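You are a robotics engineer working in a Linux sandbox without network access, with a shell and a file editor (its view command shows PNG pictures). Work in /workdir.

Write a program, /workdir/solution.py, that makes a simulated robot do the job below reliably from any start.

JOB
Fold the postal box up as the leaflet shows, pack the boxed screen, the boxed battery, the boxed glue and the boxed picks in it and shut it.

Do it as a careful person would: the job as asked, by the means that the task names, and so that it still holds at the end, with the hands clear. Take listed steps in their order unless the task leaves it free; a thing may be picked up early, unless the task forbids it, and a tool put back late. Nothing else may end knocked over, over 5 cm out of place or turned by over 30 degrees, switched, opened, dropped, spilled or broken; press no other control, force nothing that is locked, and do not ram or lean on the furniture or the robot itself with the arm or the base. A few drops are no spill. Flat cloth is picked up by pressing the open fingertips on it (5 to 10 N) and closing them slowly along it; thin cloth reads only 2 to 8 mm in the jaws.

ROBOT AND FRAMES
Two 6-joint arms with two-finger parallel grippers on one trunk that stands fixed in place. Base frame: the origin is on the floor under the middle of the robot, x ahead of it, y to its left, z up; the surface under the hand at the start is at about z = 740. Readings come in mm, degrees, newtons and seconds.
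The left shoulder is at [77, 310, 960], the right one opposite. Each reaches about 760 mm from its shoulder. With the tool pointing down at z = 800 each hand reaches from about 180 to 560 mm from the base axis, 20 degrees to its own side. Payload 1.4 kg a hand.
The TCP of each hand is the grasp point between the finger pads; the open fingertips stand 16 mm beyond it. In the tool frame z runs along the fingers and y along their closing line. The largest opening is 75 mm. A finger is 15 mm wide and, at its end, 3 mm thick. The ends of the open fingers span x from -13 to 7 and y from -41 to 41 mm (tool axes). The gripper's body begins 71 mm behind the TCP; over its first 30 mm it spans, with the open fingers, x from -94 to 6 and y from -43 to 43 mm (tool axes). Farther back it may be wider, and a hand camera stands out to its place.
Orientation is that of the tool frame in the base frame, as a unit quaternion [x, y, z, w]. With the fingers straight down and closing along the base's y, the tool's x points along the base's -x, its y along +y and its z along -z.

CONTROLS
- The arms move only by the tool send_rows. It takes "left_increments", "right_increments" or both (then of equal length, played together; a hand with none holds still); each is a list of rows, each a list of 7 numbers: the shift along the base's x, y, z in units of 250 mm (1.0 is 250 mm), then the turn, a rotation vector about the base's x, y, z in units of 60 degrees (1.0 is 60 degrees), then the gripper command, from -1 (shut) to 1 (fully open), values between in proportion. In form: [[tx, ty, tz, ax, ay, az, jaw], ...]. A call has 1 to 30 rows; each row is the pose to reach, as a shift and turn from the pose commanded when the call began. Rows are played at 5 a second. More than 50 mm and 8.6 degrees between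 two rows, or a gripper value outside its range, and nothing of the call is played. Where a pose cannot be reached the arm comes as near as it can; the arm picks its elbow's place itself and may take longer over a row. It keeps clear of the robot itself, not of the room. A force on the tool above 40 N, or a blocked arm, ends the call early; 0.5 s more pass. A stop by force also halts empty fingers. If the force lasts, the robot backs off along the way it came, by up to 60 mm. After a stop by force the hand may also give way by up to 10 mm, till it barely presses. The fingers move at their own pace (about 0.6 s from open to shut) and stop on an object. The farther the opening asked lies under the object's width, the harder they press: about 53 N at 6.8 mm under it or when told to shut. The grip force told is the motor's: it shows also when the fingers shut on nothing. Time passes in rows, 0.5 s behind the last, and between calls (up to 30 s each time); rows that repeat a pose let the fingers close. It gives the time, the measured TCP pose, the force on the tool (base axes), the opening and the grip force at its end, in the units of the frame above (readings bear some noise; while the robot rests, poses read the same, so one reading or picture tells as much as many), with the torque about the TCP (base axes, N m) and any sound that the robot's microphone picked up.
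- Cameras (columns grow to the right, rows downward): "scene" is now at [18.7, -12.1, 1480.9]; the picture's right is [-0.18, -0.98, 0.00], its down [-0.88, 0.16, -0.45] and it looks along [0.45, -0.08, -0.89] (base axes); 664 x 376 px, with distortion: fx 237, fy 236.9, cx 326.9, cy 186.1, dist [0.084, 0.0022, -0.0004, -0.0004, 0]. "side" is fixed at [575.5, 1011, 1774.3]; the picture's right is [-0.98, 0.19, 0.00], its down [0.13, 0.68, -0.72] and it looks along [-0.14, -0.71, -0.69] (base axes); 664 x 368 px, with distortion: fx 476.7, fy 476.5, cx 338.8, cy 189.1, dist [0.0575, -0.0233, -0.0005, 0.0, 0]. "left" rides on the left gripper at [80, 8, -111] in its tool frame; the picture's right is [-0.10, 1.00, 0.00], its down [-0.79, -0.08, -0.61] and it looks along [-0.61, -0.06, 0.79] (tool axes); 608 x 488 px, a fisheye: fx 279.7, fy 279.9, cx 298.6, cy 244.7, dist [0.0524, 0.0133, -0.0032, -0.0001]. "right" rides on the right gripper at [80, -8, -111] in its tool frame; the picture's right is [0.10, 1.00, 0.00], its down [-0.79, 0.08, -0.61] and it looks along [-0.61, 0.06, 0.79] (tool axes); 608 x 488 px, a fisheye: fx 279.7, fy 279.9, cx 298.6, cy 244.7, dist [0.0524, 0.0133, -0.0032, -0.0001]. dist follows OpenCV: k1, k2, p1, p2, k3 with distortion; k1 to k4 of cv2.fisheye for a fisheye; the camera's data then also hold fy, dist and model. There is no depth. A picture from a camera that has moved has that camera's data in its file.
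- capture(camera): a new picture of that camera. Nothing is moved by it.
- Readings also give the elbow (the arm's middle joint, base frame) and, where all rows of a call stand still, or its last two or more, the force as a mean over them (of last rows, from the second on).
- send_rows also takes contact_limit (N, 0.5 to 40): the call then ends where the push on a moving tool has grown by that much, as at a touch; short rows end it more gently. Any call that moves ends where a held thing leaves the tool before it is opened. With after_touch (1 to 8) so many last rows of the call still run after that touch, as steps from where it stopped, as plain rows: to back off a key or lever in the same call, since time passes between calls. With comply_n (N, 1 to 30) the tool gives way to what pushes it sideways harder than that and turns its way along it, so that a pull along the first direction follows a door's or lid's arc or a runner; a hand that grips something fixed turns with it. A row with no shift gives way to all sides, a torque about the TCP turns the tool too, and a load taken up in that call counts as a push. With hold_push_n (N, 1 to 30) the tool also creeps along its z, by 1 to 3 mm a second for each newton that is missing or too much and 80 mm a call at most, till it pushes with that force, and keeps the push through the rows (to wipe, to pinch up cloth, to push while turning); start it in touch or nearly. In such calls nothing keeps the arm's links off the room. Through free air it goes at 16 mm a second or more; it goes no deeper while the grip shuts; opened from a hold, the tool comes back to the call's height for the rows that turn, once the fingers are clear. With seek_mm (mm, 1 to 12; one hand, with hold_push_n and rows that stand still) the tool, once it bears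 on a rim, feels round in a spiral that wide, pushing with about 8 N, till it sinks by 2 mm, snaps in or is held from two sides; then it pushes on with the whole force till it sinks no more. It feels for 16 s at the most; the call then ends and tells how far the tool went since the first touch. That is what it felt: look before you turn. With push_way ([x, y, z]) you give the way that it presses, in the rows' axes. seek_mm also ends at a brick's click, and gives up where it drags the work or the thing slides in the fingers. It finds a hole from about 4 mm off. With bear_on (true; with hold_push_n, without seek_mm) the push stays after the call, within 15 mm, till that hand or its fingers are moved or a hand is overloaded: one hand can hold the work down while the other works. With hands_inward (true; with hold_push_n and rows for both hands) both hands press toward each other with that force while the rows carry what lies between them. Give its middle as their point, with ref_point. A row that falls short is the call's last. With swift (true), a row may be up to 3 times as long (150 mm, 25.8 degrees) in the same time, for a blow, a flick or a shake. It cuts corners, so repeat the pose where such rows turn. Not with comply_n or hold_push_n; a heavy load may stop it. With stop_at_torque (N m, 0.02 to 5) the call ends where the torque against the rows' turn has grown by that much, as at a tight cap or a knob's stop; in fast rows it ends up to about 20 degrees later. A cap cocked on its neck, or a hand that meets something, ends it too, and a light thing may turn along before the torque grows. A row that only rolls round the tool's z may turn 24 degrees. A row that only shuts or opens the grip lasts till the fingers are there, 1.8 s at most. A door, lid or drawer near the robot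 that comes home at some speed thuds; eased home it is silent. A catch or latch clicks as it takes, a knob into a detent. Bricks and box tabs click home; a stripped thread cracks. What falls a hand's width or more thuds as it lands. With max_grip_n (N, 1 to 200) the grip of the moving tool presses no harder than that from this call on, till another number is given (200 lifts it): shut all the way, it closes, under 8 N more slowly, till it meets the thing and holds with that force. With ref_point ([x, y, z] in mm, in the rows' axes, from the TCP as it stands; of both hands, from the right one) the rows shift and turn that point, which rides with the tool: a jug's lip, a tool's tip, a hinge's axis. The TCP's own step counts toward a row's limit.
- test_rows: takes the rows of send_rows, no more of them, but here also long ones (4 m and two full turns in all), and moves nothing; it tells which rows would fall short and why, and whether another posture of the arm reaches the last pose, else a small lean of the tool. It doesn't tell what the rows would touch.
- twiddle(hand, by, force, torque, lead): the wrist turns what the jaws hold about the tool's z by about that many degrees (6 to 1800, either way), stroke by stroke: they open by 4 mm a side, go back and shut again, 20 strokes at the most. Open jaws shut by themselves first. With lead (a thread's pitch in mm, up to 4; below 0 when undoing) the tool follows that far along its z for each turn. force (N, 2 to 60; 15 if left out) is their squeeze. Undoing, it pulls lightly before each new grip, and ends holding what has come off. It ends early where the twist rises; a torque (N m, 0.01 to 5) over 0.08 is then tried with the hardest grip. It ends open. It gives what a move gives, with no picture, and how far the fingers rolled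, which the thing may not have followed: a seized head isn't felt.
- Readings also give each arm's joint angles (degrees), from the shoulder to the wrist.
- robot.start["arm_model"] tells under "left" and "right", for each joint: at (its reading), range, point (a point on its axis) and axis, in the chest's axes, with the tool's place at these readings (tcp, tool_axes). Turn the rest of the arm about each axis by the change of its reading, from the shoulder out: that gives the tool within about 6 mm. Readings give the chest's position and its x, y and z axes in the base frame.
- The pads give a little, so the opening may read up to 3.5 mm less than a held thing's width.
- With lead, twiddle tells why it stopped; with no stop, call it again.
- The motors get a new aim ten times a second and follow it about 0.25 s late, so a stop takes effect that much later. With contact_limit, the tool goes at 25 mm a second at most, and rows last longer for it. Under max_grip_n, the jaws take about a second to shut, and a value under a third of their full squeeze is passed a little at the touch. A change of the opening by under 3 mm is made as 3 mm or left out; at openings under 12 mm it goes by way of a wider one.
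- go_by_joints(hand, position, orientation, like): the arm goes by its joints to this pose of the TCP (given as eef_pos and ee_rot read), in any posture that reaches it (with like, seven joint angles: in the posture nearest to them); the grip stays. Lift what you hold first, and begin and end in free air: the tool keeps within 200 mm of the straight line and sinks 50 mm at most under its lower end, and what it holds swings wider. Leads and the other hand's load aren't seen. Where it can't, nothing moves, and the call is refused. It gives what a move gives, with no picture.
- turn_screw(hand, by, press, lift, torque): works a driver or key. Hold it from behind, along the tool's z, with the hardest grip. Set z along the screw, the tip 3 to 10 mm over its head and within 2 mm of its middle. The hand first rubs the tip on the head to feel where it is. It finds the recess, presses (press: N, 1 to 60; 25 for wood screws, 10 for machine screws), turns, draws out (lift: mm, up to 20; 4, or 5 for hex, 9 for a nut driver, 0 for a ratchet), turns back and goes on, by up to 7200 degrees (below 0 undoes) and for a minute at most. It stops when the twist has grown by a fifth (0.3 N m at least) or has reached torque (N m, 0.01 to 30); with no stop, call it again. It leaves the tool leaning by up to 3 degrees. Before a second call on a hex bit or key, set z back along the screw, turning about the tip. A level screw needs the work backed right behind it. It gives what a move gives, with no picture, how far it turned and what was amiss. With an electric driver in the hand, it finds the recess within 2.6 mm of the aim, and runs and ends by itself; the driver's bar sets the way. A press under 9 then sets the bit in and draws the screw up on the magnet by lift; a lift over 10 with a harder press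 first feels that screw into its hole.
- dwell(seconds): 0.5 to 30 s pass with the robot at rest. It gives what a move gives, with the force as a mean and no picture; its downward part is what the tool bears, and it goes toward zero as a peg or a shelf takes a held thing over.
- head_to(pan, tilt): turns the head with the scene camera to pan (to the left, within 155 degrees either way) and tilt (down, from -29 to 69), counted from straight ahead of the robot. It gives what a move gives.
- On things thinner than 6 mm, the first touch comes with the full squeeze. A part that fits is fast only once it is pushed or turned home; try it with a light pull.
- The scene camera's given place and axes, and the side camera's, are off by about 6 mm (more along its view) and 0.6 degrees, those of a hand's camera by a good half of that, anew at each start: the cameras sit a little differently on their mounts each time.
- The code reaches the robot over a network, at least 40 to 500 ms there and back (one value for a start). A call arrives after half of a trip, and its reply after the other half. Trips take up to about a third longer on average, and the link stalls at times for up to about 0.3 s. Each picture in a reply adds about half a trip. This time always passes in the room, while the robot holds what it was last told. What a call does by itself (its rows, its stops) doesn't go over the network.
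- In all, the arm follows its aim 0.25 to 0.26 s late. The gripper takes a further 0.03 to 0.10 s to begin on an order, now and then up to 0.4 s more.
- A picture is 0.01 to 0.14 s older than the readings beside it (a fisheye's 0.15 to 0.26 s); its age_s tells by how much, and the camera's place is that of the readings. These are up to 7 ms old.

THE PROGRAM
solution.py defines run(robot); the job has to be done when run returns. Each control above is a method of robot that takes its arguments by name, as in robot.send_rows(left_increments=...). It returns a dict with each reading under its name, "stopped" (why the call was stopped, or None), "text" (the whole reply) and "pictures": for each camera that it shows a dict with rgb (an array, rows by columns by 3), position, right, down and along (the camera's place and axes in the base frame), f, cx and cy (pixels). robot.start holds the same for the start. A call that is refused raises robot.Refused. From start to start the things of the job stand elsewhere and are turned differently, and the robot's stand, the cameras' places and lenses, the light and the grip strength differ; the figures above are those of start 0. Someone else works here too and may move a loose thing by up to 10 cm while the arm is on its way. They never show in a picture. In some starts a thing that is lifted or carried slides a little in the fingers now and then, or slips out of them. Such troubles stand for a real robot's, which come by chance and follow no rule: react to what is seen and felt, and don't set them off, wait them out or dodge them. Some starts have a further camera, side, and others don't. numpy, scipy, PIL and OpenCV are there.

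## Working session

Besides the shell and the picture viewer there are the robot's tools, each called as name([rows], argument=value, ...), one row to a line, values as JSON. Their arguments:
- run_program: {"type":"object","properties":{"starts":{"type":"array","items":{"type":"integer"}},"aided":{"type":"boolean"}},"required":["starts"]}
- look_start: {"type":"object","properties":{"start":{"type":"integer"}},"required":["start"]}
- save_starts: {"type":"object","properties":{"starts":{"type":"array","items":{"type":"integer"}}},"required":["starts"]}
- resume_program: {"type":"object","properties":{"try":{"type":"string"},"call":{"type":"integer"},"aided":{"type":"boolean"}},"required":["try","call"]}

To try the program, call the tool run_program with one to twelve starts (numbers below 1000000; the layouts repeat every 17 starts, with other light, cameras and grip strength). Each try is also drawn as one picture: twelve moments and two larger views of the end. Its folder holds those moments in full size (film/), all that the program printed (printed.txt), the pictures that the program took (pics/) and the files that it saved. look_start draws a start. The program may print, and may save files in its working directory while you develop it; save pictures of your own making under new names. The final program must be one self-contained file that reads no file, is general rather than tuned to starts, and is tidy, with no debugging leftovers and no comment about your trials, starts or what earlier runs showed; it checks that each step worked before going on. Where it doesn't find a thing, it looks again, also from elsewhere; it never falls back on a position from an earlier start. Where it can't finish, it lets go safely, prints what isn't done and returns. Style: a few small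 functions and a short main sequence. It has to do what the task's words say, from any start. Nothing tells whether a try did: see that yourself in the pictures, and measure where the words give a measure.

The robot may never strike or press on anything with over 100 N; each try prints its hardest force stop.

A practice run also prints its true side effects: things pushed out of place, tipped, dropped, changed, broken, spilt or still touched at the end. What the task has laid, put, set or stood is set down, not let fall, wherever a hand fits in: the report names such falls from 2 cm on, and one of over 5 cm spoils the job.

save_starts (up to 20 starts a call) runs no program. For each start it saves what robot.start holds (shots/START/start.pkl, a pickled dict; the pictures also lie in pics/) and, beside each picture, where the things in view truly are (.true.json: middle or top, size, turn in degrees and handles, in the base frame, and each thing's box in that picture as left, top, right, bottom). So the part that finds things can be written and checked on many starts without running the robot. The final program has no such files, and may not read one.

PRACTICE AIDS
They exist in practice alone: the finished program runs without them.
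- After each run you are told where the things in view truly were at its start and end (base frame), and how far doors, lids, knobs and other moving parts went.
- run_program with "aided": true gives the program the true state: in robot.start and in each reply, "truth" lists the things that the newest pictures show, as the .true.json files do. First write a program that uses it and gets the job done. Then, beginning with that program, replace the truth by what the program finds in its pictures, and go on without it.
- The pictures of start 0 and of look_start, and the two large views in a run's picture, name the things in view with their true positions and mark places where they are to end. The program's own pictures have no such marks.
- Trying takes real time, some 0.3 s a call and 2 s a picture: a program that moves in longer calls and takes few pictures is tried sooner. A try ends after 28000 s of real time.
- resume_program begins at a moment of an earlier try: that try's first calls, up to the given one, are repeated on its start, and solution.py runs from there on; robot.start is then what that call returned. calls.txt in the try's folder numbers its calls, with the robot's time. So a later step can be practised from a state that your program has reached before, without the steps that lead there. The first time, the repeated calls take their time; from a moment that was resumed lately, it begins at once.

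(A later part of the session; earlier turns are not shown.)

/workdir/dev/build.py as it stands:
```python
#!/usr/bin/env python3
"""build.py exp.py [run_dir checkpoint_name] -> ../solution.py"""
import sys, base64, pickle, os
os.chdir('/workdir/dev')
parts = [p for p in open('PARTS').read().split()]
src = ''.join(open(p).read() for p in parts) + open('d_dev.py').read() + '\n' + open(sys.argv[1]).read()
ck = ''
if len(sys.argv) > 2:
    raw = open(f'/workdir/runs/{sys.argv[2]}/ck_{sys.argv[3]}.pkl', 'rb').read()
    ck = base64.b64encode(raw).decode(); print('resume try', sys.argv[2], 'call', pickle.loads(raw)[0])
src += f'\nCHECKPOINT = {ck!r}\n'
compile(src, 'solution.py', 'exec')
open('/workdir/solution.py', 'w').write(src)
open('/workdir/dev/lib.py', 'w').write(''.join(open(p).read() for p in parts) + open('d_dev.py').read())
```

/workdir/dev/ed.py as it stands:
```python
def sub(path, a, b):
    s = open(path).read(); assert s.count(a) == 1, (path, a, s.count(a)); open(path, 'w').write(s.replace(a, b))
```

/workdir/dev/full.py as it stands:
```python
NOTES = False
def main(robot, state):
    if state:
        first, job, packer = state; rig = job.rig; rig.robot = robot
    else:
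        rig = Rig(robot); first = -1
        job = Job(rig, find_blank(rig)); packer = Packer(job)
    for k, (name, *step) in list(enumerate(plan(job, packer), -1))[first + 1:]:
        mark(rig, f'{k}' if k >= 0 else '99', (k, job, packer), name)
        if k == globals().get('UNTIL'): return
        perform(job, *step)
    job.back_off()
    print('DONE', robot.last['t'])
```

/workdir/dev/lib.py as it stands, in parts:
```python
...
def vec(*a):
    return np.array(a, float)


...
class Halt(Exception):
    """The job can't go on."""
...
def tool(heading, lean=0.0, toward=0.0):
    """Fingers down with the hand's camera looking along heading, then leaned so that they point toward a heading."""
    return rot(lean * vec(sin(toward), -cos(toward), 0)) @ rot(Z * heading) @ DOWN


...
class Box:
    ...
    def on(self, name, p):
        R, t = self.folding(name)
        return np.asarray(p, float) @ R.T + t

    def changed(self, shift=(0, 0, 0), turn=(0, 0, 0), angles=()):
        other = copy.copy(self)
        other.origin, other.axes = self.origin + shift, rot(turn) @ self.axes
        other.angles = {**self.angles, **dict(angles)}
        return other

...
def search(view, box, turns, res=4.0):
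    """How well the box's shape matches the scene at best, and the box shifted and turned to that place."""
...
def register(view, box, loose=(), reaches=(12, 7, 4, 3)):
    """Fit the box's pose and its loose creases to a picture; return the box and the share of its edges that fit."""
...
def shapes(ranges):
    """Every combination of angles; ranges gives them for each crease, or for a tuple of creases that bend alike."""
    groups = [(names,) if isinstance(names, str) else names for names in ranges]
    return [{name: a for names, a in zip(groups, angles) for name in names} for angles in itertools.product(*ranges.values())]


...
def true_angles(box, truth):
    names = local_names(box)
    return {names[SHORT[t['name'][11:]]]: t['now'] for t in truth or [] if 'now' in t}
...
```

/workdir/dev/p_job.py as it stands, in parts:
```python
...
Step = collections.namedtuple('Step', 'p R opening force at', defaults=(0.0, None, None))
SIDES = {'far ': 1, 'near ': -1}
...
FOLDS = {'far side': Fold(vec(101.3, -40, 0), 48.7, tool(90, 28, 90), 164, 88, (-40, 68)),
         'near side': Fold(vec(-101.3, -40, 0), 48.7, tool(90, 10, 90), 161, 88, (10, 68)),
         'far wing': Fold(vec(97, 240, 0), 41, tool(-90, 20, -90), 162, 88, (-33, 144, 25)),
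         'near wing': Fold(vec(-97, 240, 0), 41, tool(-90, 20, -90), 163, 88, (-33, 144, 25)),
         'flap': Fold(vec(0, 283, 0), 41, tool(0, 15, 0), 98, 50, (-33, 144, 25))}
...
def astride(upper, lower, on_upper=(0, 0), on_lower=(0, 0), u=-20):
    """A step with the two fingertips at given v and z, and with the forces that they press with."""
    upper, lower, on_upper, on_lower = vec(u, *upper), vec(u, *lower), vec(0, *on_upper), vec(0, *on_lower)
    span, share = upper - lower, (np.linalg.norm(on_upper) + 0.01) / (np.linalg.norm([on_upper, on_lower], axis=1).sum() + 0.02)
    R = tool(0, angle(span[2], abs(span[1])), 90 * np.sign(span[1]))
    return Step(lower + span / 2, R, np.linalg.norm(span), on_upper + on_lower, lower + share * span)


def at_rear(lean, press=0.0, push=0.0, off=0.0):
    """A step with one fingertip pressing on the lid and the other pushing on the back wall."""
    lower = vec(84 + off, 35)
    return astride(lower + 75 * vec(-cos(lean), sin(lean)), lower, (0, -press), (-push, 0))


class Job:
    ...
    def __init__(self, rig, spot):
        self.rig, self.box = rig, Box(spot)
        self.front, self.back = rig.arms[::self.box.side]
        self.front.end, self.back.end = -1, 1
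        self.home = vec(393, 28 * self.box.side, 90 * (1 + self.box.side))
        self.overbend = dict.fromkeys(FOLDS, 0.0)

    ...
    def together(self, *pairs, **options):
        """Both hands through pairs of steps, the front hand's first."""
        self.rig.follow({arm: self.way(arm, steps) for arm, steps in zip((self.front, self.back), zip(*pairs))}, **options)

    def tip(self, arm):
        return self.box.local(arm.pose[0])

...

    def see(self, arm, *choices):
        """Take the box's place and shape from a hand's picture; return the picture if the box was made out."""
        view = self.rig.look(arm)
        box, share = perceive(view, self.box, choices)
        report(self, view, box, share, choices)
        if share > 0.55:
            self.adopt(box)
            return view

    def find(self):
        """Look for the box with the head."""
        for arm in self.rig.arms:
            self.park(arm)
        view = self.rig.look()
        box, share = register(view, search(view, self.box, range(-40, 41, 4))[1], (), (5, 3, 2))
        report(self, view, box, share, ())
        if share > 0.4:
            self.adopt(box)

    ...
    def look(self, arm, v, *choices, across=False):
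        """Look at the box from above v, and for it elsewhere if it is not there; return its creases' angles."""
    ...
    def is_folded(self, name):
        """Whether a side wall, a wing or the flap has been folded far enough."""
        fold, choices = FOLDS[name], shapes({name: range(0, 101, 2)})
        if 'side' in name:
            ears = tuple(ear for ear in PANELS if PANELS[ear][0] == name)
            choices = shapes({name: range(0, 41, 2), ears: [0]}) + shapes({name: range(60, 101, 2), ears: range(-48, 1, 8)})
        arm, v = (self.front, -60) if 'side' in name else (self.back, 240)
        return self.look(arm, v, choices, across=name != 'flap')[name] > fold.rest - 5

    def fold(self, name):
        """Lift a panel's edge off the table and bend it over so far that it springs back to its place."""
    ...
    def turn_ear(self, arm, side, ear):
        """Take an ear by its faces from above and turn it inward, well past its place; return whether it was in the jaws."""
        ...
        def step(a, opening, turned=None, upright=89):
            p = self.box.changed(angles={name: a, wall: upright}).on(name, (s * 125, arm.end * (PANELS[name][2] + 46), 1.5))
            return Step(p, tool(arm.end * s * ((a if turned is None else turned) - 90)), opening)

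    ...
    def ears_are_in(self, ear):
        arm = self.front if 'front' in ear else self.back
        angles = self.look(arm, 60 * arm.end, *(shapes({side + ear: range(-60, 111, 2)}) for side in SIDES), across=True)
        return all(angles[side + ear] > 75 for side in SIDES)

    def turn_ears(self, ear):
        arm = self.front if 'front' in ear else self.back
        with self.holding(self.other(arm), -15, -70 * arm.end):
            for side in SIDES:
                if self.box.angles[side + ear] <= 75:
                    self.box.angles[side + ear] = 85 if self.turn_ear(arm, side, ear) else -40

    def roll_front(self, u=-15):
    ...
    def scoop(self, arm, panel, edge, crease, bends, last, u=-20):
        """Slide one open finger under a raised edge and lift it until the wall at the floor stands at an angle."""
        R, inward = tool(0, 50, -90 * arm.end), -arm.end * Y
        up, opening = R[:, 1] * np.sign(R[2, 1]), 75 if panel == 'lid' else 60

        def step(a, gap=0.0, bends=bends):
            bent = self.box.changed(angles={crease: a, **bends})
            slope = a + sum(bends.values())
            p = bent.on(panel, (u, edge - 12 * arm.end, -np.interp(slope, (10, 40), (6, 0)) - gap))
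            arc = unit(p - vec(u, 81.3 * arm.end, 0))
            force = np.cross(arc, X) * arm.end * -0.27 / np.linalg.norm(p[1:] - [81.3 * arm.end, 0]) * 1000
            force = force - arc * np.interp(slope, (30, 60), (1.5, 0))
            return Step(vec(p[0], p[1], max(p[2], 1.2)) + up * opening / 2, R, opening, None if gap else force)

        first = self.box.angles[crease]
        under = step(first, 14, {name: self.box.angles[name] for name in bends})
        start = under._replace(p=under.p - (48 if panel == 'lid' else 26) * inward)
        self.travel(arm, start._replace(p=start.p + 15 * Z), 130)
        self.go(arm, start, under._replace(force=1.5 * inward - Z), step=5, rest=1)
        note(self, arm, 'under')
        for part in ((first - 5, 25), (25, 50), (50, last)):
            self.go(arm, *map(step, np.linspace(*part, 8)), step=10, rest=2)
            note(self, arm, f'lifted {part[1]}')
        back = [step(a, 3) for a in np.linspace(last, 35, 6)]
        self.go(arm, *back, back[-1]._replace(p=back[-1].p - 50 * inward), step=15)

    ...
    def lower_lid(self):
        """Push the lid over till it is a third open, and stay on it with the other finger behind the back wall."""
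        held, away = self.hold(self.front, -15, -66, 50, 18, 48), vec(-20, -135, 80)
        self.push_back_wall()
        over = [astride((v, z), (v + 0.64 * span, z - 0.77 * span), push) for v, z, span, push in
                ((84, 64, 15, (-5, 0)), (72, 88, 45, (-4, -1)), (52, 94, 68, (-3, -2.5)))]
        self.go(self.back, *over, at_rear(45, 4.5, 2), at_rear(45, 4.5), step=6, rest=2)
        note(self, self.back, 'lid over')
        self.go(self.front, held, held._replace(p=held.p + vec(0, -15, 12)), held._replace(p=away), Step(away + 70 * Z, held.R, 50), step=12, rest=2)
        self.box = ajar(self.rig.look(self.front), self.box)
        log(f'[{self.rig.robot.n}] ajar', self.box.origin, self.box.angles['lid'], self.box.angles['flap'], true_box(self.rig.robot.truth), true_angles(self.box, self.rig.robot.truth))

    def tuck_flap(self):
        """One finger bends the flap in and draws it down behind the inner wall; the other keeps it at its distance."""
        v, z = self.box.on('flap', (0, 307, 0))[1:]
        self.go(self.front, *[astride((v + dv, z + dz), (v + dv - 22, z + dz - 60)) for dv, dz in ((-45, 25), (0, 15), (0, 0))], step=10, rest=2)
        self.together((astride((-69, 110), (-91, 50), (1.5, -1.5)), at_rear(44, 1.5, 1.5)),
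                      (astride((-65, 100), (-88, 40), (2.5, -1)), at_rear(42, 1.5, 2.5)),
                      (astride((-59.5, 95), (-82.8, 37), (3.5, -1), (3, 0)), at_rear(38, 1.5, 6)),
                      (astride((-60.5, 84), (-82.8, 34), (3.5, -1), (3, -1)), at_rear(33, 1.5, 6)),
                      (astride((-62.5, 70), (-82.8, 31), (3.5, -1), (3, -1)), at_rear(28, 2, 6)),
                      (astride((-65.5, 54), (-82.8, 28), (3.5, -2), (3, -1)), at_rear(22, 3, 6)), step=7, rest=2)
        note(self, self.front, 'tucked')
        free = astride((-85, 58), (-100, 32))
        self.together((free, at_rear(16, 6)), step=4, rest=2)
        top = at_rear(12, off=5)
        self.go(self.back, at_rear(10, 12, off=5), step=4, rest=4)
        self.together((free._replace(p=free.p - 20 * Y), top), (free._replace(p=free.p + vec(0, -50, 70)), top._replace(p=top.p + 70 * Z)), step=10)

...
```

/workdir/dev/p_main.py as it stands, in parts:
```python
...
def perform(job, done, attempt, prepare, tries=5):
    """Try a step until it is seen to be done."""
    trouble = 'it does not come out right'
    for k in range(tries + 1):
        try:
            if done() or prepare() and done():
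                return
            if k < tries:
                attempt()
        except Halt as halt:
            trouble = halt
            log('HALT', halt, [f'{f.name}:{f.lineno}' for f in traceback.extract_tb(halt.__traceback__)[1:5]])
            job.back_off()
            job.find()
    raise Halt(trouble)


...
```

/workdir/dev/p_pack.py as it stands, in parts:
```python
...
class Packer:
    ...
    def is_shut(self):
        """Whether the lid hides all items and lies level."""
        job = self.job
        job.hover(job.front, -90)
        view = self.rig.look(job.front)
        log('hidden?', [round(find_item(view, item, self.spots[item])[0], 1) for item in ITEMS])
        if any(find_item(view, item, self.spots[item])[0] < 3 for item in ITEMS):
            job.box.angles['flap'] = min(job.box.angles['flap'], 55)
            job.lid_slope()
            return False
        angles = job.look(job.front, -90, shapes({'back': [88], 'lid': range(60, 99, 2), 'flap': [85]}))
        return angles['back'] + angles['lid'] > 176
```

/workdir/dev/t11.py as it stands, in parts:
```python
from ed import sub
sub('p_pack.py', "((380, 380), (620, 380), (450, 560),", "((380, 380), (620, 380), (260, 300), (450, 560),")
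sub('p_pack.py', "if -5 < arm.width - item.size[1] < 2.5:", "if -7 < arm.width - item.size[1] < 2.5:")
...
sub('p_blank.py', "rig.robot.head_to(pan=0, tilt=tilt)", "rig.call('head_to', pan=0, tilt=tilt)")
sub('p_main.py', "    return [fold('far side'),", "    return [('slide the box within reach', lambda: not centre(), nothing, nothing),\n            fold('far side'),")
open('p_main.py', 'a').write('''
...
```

```bash
cd /workdir/dev && cat > t3.py <<'E'
from ed import sub
J = 'p_job.py'
sub(J, "41, tool(-90, 20, -90), 162, 88,", "41, tool(-90, 20, -90), 167, 91,")
sub(J, "41, tool(-90, 20, -90), 163, 88,", "41, tool(-90, 20, -90), 168, 91,")
sub(J, "self.overbend = dict.fromkeys(FOLDS, 0.0)", "self.overbend, self.tries = dict.fromkeys(FOLDS, 0.0), 0")
sub(J, "[name] > fold.rest - 5", "[name] > fold.rest - 4.5 - self.tries")
sub(J, "(s * 125, arm.end", "(s * 131, arm.end")
sub(J, """        return all(angles[side + ear] > 75 for side in SIDES)
""", """        return not self.ears_out(ear)

    def ears_out(self, ear):
        least = (82 if 'front' in ear else 85) - 2.5 * self.tries
        return [side for side in SIDES if self.box.angles[side + ear] < least]
""")
sub(J, "        angles = self.look(arm, 60 * arm.end, *(shapes({side + ear", "        self.look(arm, 60 * arm.end, *(shapes({side + ear")
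sub(J, """            for side in SIDES:
                if self.box.angles[side + ear] <= 75:
                    self.box.angles[side + ear] = 85 if self.turn_ear(arm, side, ear) else -40
""", """            for side in self.ears_out(ear):
                self.box.angles[side + ear] = 85 if self.turn_ear(arm, side, ear) else -40
""")
sub(J, "R, inward = tool(0, 50, -90 * arm.end), -arm.end * Y", "R, inward = tool(0, 60, -90 * arm.end), -arm.end * Y")
sub(J, "max(p[2], 1.2)) + up", "max(p[2], 2)) + up")
sub(J, "self.box.on('flap', (0, 307, 0))[1:]", "self.box.on('flap', (0, 311, 0))[1:]")
sub(J, "astride((-69, 110), (-91, 50)", "astride((-72, 108), (-92, 50)")
sub(J, "astride((-65, 100), (-88, 40)", "astride((-66, 97), (-88, 40)")
sub(J, "astride((-59.5, 95), (-82.8, 37)", "astride((-59.5, 92), (-82.8, 36)")
sub(J, "astride((-60.5, 84), (-82.8, 34)", "astride((-60.5, 81), (-82.8, 33)")
sub(J, "astride((-62.5, 70), (-82.8, 31)", "astride((-62.5, 68), (-82.8, 30)")
sub(J, """        free = astride((-85, 58), (-100, 32))
        self.together((free, at_rear(16, 6)), step=4, rest=2)
""", """        if self.tip(self.front)[2] > 44:
            raise Halt('the flap has missed its way in')
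        free = astride((-85, 58), (-100, 32))
        self.together((free, at_rear(16, 6)), step=4, rest=2)
""")
sub(J, """true_angles(self.box, self.rig.robot.truth))
""", """{k: v for k, v in true_angles(self.box, self.rig.robot.truth).items() if k in ('lid', 'flap') or 'wing' in k})
        if self.box.angles['lid'] < 49:
            raise Halt('a wing of the lid is caught')
""")
sub(J, """        box, share = register(view, search(view, self.box, range(-40, 41, 4))[1], (), (5, 3, 2))
""", """        sprung = shapes({'back': [42], 'lid': (5, 25, 50)}) if self.box.angles['back'] > 20 else []
        found = [search(view, self.box.changed(angles=angles), range(-40, 41, 4)) for angles in [{}, *sprung]]
        box, share = register(view, max(found, key=lambda f: f[0])[1], (), (5, 3, 2))
""")
sub(J, """    def see(self, arm, *choices):""", """    def see(self, arm, *choices, least=0.55):""")
sub(J, "if share > 0.55:", "if share > least:")
sub('p_pack.py', """        angles = job.look(job.front, -90, shapes({'back': [88], 'lid': range(60, 99, 2), 'flap': [85]}))
        return angles['back'] + angles['lid'] > 176
""", """        job.look(job.front, -90, shapes({'back': [88], 'lid': range(50, 99, 2), 'flap': [85]}))
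        return job.see(job.front, least=0.74) and job.box.angles['back'] + job.box.angles['lid'] > 176
""")
sub('p_main.py', """    for k in range(tries + 1):
        try:
            if done() or prepare() and done():
                return
            if k < tries:
""", """    for job.tries in range(tries + 1):
        try:
            if done() or prepare() and done():
                return
            if job.tries < tries:
""")
E
./py t3.py; python3 build.py full.py; cat dry.py | head -60; time python3 dry.py 0 | tail -30
```

```text
"""Kinematic dry run: the arms follow their rows exactly; nothing is seen."""
from off import *
import lib, sys
from scipy.spatial import cKDTree
from t6 import truth
lib.NOTES = False
lib.Rig.play = lib._play
lib.log = lambda *a: None
class Fake:
    Refused = RuntimeError
    def __init__(self, s):
        self.start = pickle.load(open(f'/workdir/shots/{s}/start.pkl', 'rb')); self.n = 0; self.t = 0
        self.chains = {h: Chain(self.start, h) for h in HANDS}
        self.state = {h: [np.array(self.start[h + '_eef_pos']), Rotation.from_quat(self.start[h + '_ee_rot']).as_matrix(), 75.] for h in HANDS}
        self.rec = []; self.stage = ''; self.width = None; self.truth = None
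    def reply(self):
        r = {'stopped': None, 't': self.t, 'heard': 'click click'}
        for h, (p, R, w) in self.state.items():
            q = self.chains[h].inverse(p, R)
            r.update({h + '_eef_pos': p, h + '_ee_rot': Rotation.from_matrix(R).as_quat(), h + '_joint angles': np.insert(q, 2, 0), h + '_contact_force': np.zeros(3), h + '_width': w, h + '_finger_force': 0})
        self.last = r; self.n += 1; self.t += 0.9
        return r
    def send_rows(self, **kw):
        base = {h: list(s) for h, s in self.state.items()}
        rows = {h: kw[h + '_increments'] for h in HANDS if h + '_increments' in kw}
        n = len(next(iter(rows.values()))); assert n <= 30
        for k in range(n):
            for h in rows:
                r = np.array(rows[h][k]); p, R = base[h][0] + r[:3] * 250, rot(r[3:6] * 60) @ base[h][1]
                d, a = np.linalg.norm(p - self.state[h][0]), np.linalg.norm(rotvec(R @ self.state[h][1].T))
                assert d <= 50 and a <= 8.6, (self.stage, d, a)
                w = (r[6] + 1) * 37.5
                if w < 1 and base[h][2] > 1 and kw.get('max_grip_n') in (14, 10): w = self.width or base[h][2] - 6
                if w < 1 and kw.get('max_grip_n') == 15: w = 2.5
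                self.state[h] = [p, R, w]
            self.t += 0.2
            self.rec.append((self.stage, tuple(rows), {h: tuple(s) for h, s in self.state.items()}, sys._getframe(1)))
            self.rec[-1] = self.rec[-1][:3] + (where(),)
        return self.reply()
    def go_by_joints(self, **kw): return self.reply()
    def head_to(self, **kw): return self.reply()
    def dwell(self, seconds): self.t += seconds; return self.reply()
def where():
    f = sys._getframe(2); names = []
    while f:
        if f.f_code.co_name not in ('play', 'move', 'follow', 'go', 'travel', 'together', '<lambda>', '<module>', 'attempt'): names.append(f'{f.f_code.co_name}:{f.f_lineno}')
        f = f.f_back
    return names[0]
def audit(robot, rig, box, leaflet=590, every=2):
    out = {}
    for stage, moving, st, src in robot.rec[::every]:
        o = out.setdefault(stage, dict(joint=(99, ''), q3=(999, ''), hands=(999, ''), plat=(999, ''), leaf=(999, ''), low=[]))
        cl = {}
        for a in rig.arms:
            p, R, w = st[a.hand]; cl[a.hand], m = arm_cloud(a, p, R, w)
            if a.hand in moving:
                c = cl[a.hand]; q = a.chain.inverse(p, R)
                tp, tR = a.true_pose((p, R), q); tc = hand_cloud(w) @ tR.T + tp
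                d = np.maximum(c - [150, 999, 855], [0, -999, 770] - c).clip(0)
                inside = (tc[:, 1] > -220) & (tc[:, 1] < 350)multiprocessing.pool.RemoteTraceback: 
"""
Traceback (most recent call last):
  File "/workdir/dev/dry.py", line 95, in one
    if not (done() or prepare() and done()): act()
            ~~~~^^
  File "/workdir/dev/lib.py", line 1524, in is_shut
    return job.see(job.front, least=0.74) and job.box.angles['back'] + job.box.angles['lid'] > 176
           ~~~~~~~^^^^^^^^^^^^^^^^^^^^^^^
TypeError: <lambda>() got an unexpected keyword argument 'least'
"""

The above exception was the direct cause of the following exception:

Traceback (most recent call last):
  File "/workdir/dev/dry.py", line 107, in <module>
    for text in p.starmap(one, [(s, k, k == 0) for s in range(17)]):
                ~~~~~~~~~^^^^^^^^^^^^^^^^^^^^^^^^^^^^^^^^^^^^^^^^^^
TypeError: <lambda>() got an unexpected keyword argument 'least'

real	0m23.059s
user	0m44.192s
sys	0m0.279s
```

```bash
cd /workdir/dev && sed -n 60,110p dry.py
```

```text
                inside = (tc[:, 1] > -220) & (tc[:, 1] < 350)
                leaf = ((leaflet + (tc[:, 2] - TABLE) * np.tan(np.radians(27)) - tc[:, 0]) * cos(27))[inside].min(initial=999)
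                for k, v in (('joint', m), ('q3', q[2]), ('plat', np.linalg.norm(d, axis=1).min()), ('leaf', leaf)): o[k] = min(o[k], (round(float(v)), src))
                o['low'] += list(box.local(tc[tc[:, 2] < TABLE + 24]))
        o['hands'] = min(o['hands'], (round(cKDTree(cl['left']).query(cl['right'])[0].min()), src))
    return out
def show(out):
    for stage, o in out.items():
        low = np.array(o.pop('low')).reshape(-1, 3)
        print(f'{stage:8}', ' '.join(f'{k} {v[0]}' + (f'({v[1]})' if v[0] < dict(joint=6, q3=42, hands=40, plat=25, leaf=25)[k] else '') for k, v in o.items()),
              '| low', *( [low.min(0)[:2].round(), low.max(0)[:2].round()] if len(low) else []))
lib.Job.see = lambda self, arm, *c: True
lib.Rig.look = lambda self, arm=None: None
def setup(s, errs=None):
    robot = Fake(s); rig = Rig(robot)
    if errs is not None: rig.left.errors, rig.right.errors = errs
    rig.move({arm: [parked(arm)] for arm in rig.arms})
    return robot, rig
def one(s, k=0, verbose=True, dx=0):
    T = truth(s); robot, rig = setup(s); rng = np.random.default_rng(k * 17 + s)
    if k:
        for a in rig.arms: a.errors = Arm.PRIOR + Arm.SPREAD * rng.normal(size=21) * 0.9
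    b = T['postal box']; job = Job(rig, vec(*b['centre'][:2], b['yaw'])); packer = Packer(job); ev = []
    if k: job.home = job.home + rng.uniform(-1, 1, 3) * (7, 15, 2) + (2, 0, 0)
    packer.spots = {i: vec(*T['boxed ' + i.name]['centre'][:2], TABLE, T['boxed ' + i.name]['yaw'] + 90) for i in ITEMS}
    packer.scan = lambda w: None; packer.sight = lambda arm, item: 0
    lib.find_item = lambda *a: (9, None); lib.report_item = lambda *a: None
    pick, dn = packer.pick, packer.draw_near
    def pick2(arm, item, goal):
        robot.width = item.size[1] - 1; r = pick(arm, item, goal); robot.width = None; ev.append(f'{item.name[:3]}>{goal[0]:.0f},{goal[1]:.0f}'); return r
    def dn2(arm, item): dn(arm, item); ev.append(f'DRAW {item.name[:3]} {packer.spots[item][:2].round()}')
    packer.pick, packer.draw_near = pick2, dn2
    for name, done, act, prepare in plan(job, packer):
        robot.stage = name
        try:
            if not (done() or prepare() and done()): act()
            assert done()
        except (Halt, StopIteration, AssertionError) as e: ev.append(('FAIL', name, str(e)[-40:], [f'{f.name}:{f.lineno}' for f in traceback.extract_tb(e.__traceback__)[1:5]]))
    text = [' '.join(map(str, (s, job.box.side, robot.n, round(robot.t), *ev)))] if verbose else [f'{s} {k} {e}' for e in ev if e[0] == 'FAIL']
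    for st, o in audit(robot, rig, job.box).items():
        bad = [f'{n} {v}' for n, v in o.items() if n != 'low' and v[0] < dict(joint=2, q3=33 if verbose else 28, hands=35 if verbose else 22, plat=15 if verbose else 3, leaf=-999)[n]]
        if bad: text.append(f'      {s} {k} {st} ' + ' '.join(bad))
    return text
if __name__ == '__main__':
    from multiprocessing import Pool
    with Pool(2) as p:
        for k in map(int, sys.argv[1:]):
            for text in p.starmap(one, [(s, k, k == 0) for s in range(17)]):
                for t in text: print(t)
```

```bash
cd /workdir/dev && sed -i 's/^lib.Job.see = lambda self, arm, \*c: True/lib.Job.see = lambda self, arm, *c, **k: True\nlib.ajar = lambda view, box: box.changed(angles=dict(back=90, lid=55))/' dry.py && time python3 dry.py 0 1 2>&1 | cut -c1-200 | tail -50
```

```text
0 1 321 988 scr>415,-10 bat>441,55 glu>325,23 pic>368,58
1 1 345 1045 pic>331,-435 scr>366,360 scr>415,-10 DRAW bat [548. 351.] bat>441,55 glu>325,23 pic>368,58
2 1 337 1020 pic>331,-435 glu>350,-510 scr>415,-10 bat>441,55 glu>325,23 pic>368,58
3 1 338 1021 pic>331,-435 bat>341,360 scr>415,-10 bat>441,55 glu>325,23 pic>368,58
4 -1 338 1030 glu>350,-345 pic>331,-420 scr>415,10 bat>441,-55 glu>325,-23 pic>368,-58
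5 1 337 1028 pic>331,-435 scr>415,-10 DRAW bat [539. 402.] bat>441,55 glu>325,23 pic>368,58
6 -1 336 1025 scr>366,450 scr>415,10 DRAW bat [539. 402.] bat>441,-55 glu>325,-23 pic>368,-58
7 -1 338 1028 scr>366,450 glu>350,-345 scr>415,10 bat>441,-55 glu>325,-23 pic>368,-58
8 1 345 1042 scr>366,360 glu>350,-435 scr>415,-10 DRAW bat [550. 300.] bat>441,55 glu>325,23 pic>368,58
9 -1 351 1066 glu>350,-345 pic>331,-420 DRAW scr [526. 451.] scr>415,10 DRAW bat [544. 377.] bat>441,-55 glu>325,-23 pic>368,-58
10 1 354 1067 glu>350,-435 scr>366,360 pic>331,-510 scr>415,-10 DRAW bat [544. 377.] bat>441,55 glu>325,23 pic>368,58
11 -1 347 1047 scr>366,450 pic>331,-495 bat>491,450 scr>415,10 bat>441,-55 glu>325,-23 pic>368,-58
12 -1 347 1052 pic>331,-360 scr>366,450 bat>491,450 scr>415,10 bat>441,-55 glu>325,-23 pic>368,-58
13 -1 329 1007 scr>366,450 scr>415,10 bat>441,-55 glu>325,-23 pic>368,-58
14 -1 331 1016 scr>366,450 scr>415,10 bat>441,-55 glu>325,-23 pic>368,-58
15 -1 329 1007 pic>331,-360 scr>415,10 bat>441,-55 glu>325,-23 pic>368,-58
16 -1 345 1046 glu>350,-345 scr>366,450 scr>415,10 DRAW bat [534. 427.] bat>441,-55 glu>325,-23 pic>368,-58
6 1 ('FAIL', 'raise the back wall', ' left hand cannot reach [386. 242. 935.]', ['raise_back:1217', 'scoop:1163', 'go:892', 'follow:272'])
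      6 1 pack the boxed screen joint (1, 'call:245')
      11 1 turn the back ears in hands (20, 'call:245')
      11 1 fold the flap hands (18, 'call:245')
real	3m18.246s
user	6m8.302s
sys	0m0.312s
```

```bash
cd /workdir/dev && cat > t3.py <<'E'
from ed import sub
J = 'p_job.py'
sub(J, """        R, inward = tool(0, 60, -90 * arm.end), -arm.end * Y
        up, opening = R[:, 1] * np.sign(R[2, 1]), 75 if panel == 'lid' else 60
""", """        inward, (opening, run_up) = -arm.end * Y, (75, 48) if panel == 'lid' else (60, 26)
""")
sub(J, """            return Step(vec(p[0], p[1], max(p[2], 2)) + up * opening / 2, R, opening, None if gap else force)
""", """            R = tool(0, np.interp(a, (8, 25), (60, 50)), -90 * arm.end)
            middle = vec(p[0], p[1], max(p[2], 2)) + R[:, 1] * np.sign(R[2, 1]) * opening / 2
            return Step(middle, R, opening, None if gap else force)
""")
sub(J, "(48 if panel == 'lid' else 26) * inward", "run_up * inward")
E
./py t3.py; python3 build.py full.py
```

```text
(no output)
```

run_program(starts=[34,35,36,37,38,39,40,41,42,43,44,45], aided=true)

```text
start 34: the program ran to its end; ended at 1392 s after 481 calls; force stops 0; side effects: none; picture: runs/072_start34/film.png
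truly, at the start (base frame, mm): postal box middle [357.0, -19.0, 741.0], turned 159.0 degrees; boxed screen middle [412.0, 383.0, 749.0], turned 175.0 degrees; postal box inside top [356.0, -21.0, 743.0], turned 159.0 degrees; boxed battery middle [551.0, 289.0, 749.0], turned 83.0 degrees; boxed glue middle [295.0, -407.0, 750.0], turned -146.0 degrees; boxed picks middle [566.0, -443.0, 748.0], turned -77.0 degrees; postal box right front ear middle [277.0, 126.0, 741.0], turned to -0.0 degrees (shut 90.0, open 0.0); postal box back wall middle [320.0, -118.0, 741.0], turned to -0.0 degrees (shut 90.0, open 0.0); postal box front wall middle [394.0, 80.0, 741.0], turned to -0.0 degrees (shut 90.0, open 0.0); postal box left back ear middle [437.0, -162.0, 741.0], turned to 0.0 degrees (shut 90.0, open 0.0); postal box wall top middle [404.0, 105.0, 741.0], turned to -0.0 degrees (shut 90.0, open 0.0); postal box lid middle [284.0, -212.0, 741.0], turned to -0.0 degrees (shut 90.0, open 0.0); postal box inner wall middle [413.0, 131.0, 741.0], turned to -0.0 degrees (shut 90.0, open 0.0); postal box left lid wing middle [391.0, -256.0, 741.0], turned to 0.0 degrees (shut 90.0, open 0.0); postal box right side middle [239.0, 25.0, 741.0], turned to 0.0 degrees (shut 90.0, open 0.0); postal box left side middle [475.0, -64.0, 741.0], turned to 0.0 degrees (shut 90.0, open 0.0)
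truly, at the end (base frame, mm): postal box middle [395.0, 26.0, 741.0], turned 177.0 degrees; boxed screen middle [412.0, -14.0, 752.0], turned 87.0 degrees; postal box inside top [395.0, 25.0, 743.0], turned 177.0 degrees; boxed battery middle [445.0, 51.0, 752.0], turned 88.0 degrees; boxed glue middle [326.0, 25.0, 753.0], turned -1.0 degrees; boxed picks middle [372.0, 61.0, 751.0], turned -2.0 degrees; postal box right front ear middle [327.0, 108.0, 766.0], turned to 89.6 degrees (shut 90.0, open 0.0); postal box wall top middle [399.0, 105.0, 789.0], turned to 94.1 degrees (shut 90.0, open 0.0)
truly, parts that move: postal box right front ear turns from 90 (shut) to 0 (open) degrees: -0 at the start, -78.6 to 162.5 on the way, 89.6 at the end; postal box back wall turns from 90 (shut) to 0 (open) degrees: -0 at the start, -0.7 to 90.5 on the way, 87.5 at the end; postal box front wall turns from 90 (shut) to 0 (open) degrees: -0 at the start, -0.7 to 90.5 on the way, 89.4 at the end; postal box left back ear turns from 90 (shut) to 0 (open) degrees: 0 at the start, -42.9 to 158.5 on the way, 89.4 at the end; postal box wall top turns from 90 (shut) to 0 (open) degrees: -0 at the start, -0 to 98.3 on the way, 94.1 at the end; postal box lid turns from 90 (shut) to 0 (open) degrees: -0 at the start, -2.4 to 94.9 on the way, 94.9 at the end; postal box inner wall turns from 90 (shut) to 0 (open) degrees: -0 at the start, -0.2 to 110.2 on the way, 85.1 at the end; postal box left lid wing turns from 90 (shut) to 0 (open) degrees: 0 at the start, 0 to 169.6 on the way, 90 at the end

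start 35: the program ran to its end; ended at 1365 s after 509 calls; force stops 0; side effects: none; picture: runs/072_start35/film.png
truly, at the start (base frame, mm): postal box middle [433.0, 34.0, 741.0], turned 155.0 degrees; boxed screen middle [429.0, 342.0, 749.0], turned -173.0 degrees; postal box inside top [433.0, 32.0, 743.0], turned 155.0 degrees; boxed battery middle [588.0, 369.0, 749.0], turned -173.0 degrees; boxed glue middle [526.0, -457.0, 750.0], turned 7.0 degrees; boxed picks middle [300.0, -359.0, 748.0], turned -13.0 degrees; postal box lid middle [346.0, -153.0, 741.0], turned to 0.0 degrees (shut 90.0, open 0.0); postal box right lid wing middle [240.0, -107.0, 741.0], turned to 0.0 degrees (shut 90.0, open 0.0); postal box back wall middle [389.0, -62.0, 741.0], turned to -0.0 degrees (shut 90.0, open 0.0); postal box right back ear middle [275.0, -9.0, 741.0], turned to 0.0 degrees (shut 90.0, open 0.0); postal box lid flap middle [306.0, -240.0, 741.0], turned to 0.0 degrees (shut 90.0, open 0.0); postal box left lid wing middle [450.0, -205.0, 741.0], turned to 0.0 degrees (shut 90.0, open 0.0); postal box right side middle [319.0, 87.0, 741.0], turned to 0.0 degrees (shut 90.0, open 0.0); postal box left back ear middle [503.0, -114.0, 741.0], turned to 0.0 degrees (shut 90.0, open 0.0); postal box right front ear middle [365.0, 184.0, 741.0], turned to -0.0 degrees (shut 90.0, open 0.0); postal box front wall middle [478.0, 130.0, 741.0], turned to -0.0 degrees (shut 90.0, open 0.0)
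truly, at the end (base frame, mm): postal box middle [389.0, 32.0, 741.0], turned 179.0 degrees; boxed screen middle [409.0, -4.0, 752.0], turned 89.0 degrees; postal box inside top [389.0, 31.0, 743.0], turned 179.0 degrees; boxed battery middle [437.0, 58.0, 752.0], turned -91.0 degrees; boxed glue middle [318.0, 32.0, 753.0], turned -2.0 degrees; boxed picks middle [364.0, 66.0, 751.0], turned 177.0 degrees; postal box right front ear middle [318.0, 112.0, 766.0], turned to 89.6 degrees (shut 90.0, open 0.0); postal box wall top middle [391.0, 111.0, 789.0], turned to 94.6 degrees (shut 90.0, open 0.0); postal box front wall middle [391.0, 114.0, 766.0], turned to 89.4 degrees (shut 90.0, open 0.0)
truly, parts that move: postal box lid turns from 90 (shut) to 0 (open) degrees: 0 at the start, -1 to 95 on the way, 94.9 at the end; postal box right lid wing turns from 90 (shut) to 0 (open) degrees: 0 at the start, 0 to 169.2 on the way, 89 at the end; postal box back wall turns from 90 (shut) to 0 (open) degrees: -0 at the start, -0.1 to 90.6 on the way, 87.5 at the end; postal box right back ear turns from 90 (shut) to 0 (open) degrees: 0 at the start, -78.9 to 161.8 on the way, 89.4 at the end; postal box lid flap turns from 90 (shut) to 0 (open) degrees: 0 at the start, 0 to 112.7 on the way, 84.5 at the end; postal box left lid wing turns from 90 (shut) to 0 (open) degrees: 0 at the start, 0 to 170.5 on the way, 89.7 at the end; postal box right side turns from 90 (shut) to 0 (open) degrees: 0 at the start, 0 to 161.5 on the way, 89.8 at the end; postal box left back ear turns from 90 (shut) to 0 (open) degrees: 0 at the start, -46.2 to 161.6 on the way, 89.4 at the end

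start 36: the program ran to its end; ended at 1335 s after 481 calls; force stops 0; side effects: none; picture: runs/072_start36/film.png
truly, at the start (base frame, mm): postal box middle [372.0, 58.0, 741.0], turned -169.0 degrees; boxed screen middle [305.0, 399.0, 749.0], turned 44.0 degrees; postal box inside top [373.0, 56.0, 743.0], turned -169.0 degrees; boxed battery middle [478.0, 397.0, 749.0], turned 138.0 degrees; boxed glue middle [504.0, -370.0, 750.0], turned 60.0 degrees; boxed picks middle [299.0, -331.0, 748.0], turned 87.0 degrees; postal box right back ear middle [269.0, -69.0, 741.0], turned to 0.0 degrees (shut 90.0, open 0.0); postal box right side middle [249.0, 34.0, 741.0], turned to 0.0 degrees (shut 90.0, open 0.0); postal box right lid wing middle [298.0, -170.0, 741.0], turned to 0.0 degrees (shut 90.0, open 0.0); postal box front wall middle [352.0, 162.0, 741.0], turned to -0.0 degrees (shut 90.0, open 0.0); postal box wall top middle [347.0, 188.0, 741.0], turned to -0.0 degrees (shut 90.0, open 0.0); postal box back wall middle [392.0, -46.0, 741.0], turned to -0.0 degrees (shut 90.0, open 0.0); postal box right front ear middle [229.0, 140.0, 741.0], turned to -0.0 degrees (shut 90.0, open 0.0); postal box inner wall middle [342.0, 215.0, 741.0], turned to 0.0 degrees (shut 90.0, open 0.0); postal box lid middle [411.0, -145.0, 741.0], turned to 0.0 degrees (shut 90.0, open 0.0); postal box left front ear middle [475.0, 187.0, 741.0], turned to -0.0 degrees (shut 90.0, open 0.0)
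truly, at the end (base frame, mm): postal box middle [390.0, 35.0, 741.0], turned 180.0 degrees; boxed screen middle [410.0, -4.0, 752.0], turned 90.0 degrees; postal box inside top [390.0, 34.0, 743.0], turned 180.0 degrees; boxed battery middle [439.0, 61.0, 752.0], turned 89.0 degrees; boxed glue middle [321.0, 34.0, 753.0], turned -178.0 degrees; boxed picks middle [365.0, 65.0, 751.0], turned 179.0 degrees; postal box right front ear middle [318.0, 114.0, 766.0], turned to 89.6 degrees (shut 90.0, open 0.0); postal box wall top middle [390.0, 114.0, 789.0], turned to 94.0 degrees (shut 90.0, open 0.0); postal box front wall middle [390.0, 117.0, 766.0], turned to 89.4 degrees (shut 90.0, open 0.0); postal box inner wall middle [390.0, 110.0, 765.0], turned to 85.2 degrees (shut 90.0, open 0.0)
truly, parts that move: postal box right back ear turns from 90 (shut) to 0 (open) degrees: 0 at the start, -78.9 to 161.9 on the way, 89.4 at the end; postal box right side turns from 90 (shut) to 0 (open) degrees: 0 at the start, 0 to 161.5 on the way, 90 at the end; postal box right lid wing turns from 90 (shut) to 0 (open) degrees: 0 at the start, 0 to 170.3 on the way, 90.1 at the end; postal box front wall turns from 90 (shut) to 0 (open) degrees: -0 at the start, -0.1 to 90.5 on the way, 89.4 at the end; postal box wall top turns from 90 (shut) to 0 (open) degrees: -0 at the start, -0 to 97.6 on the way, 94 at the end; postal box back wall turns from 90 (shut) to 0 (open) degrees: -0 at the start, -0.2 to 90.5 on the way, 87.5 at the end; postal box right front ear turns from 90 (shut) to 0 (open) degrees: -0 at the start, -78.9 to 163.2 on the way, 89.6 at the end; postal box inner wall turns from 90 (shut) to 0 (open) degrees: 0 at the start, -0.2 to 109.7 on the way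, 85.2 at the end

start 37: the program ran to its end; ended at 1526 s after 549 calls; force stops 0; side effects: none; picture: runs/072_start37/film.png
truly, at the start (base frame, mm): postal box middle [392.0, 3.0, 741.0], turned -178.0 degrees; boxed screen middle [368.0, 476.0, 749.0], turned -108.0 degrees; postal box inside top [392.0, 1.0, 743.0], turned -178.0 degrees; boxed battery middle [463.0, 255.0, 749.0], turned -101.0 degrees; boxed glue middle [468.0, -470.0, 750.0], turned 94.0 degrees; boxed picks middle [319.0, -384.0, 748.0], turned 47.0 degrees; postal box lid middle [399.0, -203.0, 741.0], turned to 0.0 degrees (shut 90.0, open 0.0); postal box right lid wing middle [283.0, -210.0, 741.0], turned to 0.0 degrees (shut 90.0, open 0.0); postal box back wall middle [395.0, -103.0, 741.0], turned to -0.0 degrees (shut 90.0, open 0.0); postal box right back ear middle [270.0, -106.0, 741.0], turned to 0.0 degrees (shut 90.0, open 0.0); postal box right front ear middle [262.0, 106.0, 741.0], turned to -0.0 degrees (shut 90.0, open 0.0); postal box lid flap middle [402.0, -299.0, 741.0], turned to 0.0 degrees (shut 90.0, open 0.0); postal box right side middle [266.0, -1.0, 741.0], turned to 0.0 degrees (shut 90.0, open 0.0); postal box left lid wing middle [514.0, -202.0, 741.0], turned to 0.0 degrees (shut 90.0, open 0.0); postal box front wall middle [388.0, 109.0, 741.0], turned to -0.0 degrees (shut 90.0, open 0.0); postal box wall top middle [387.0, 136.0, 741.0], turned to -0.0 degrees (shut 90.0, open 0.0)
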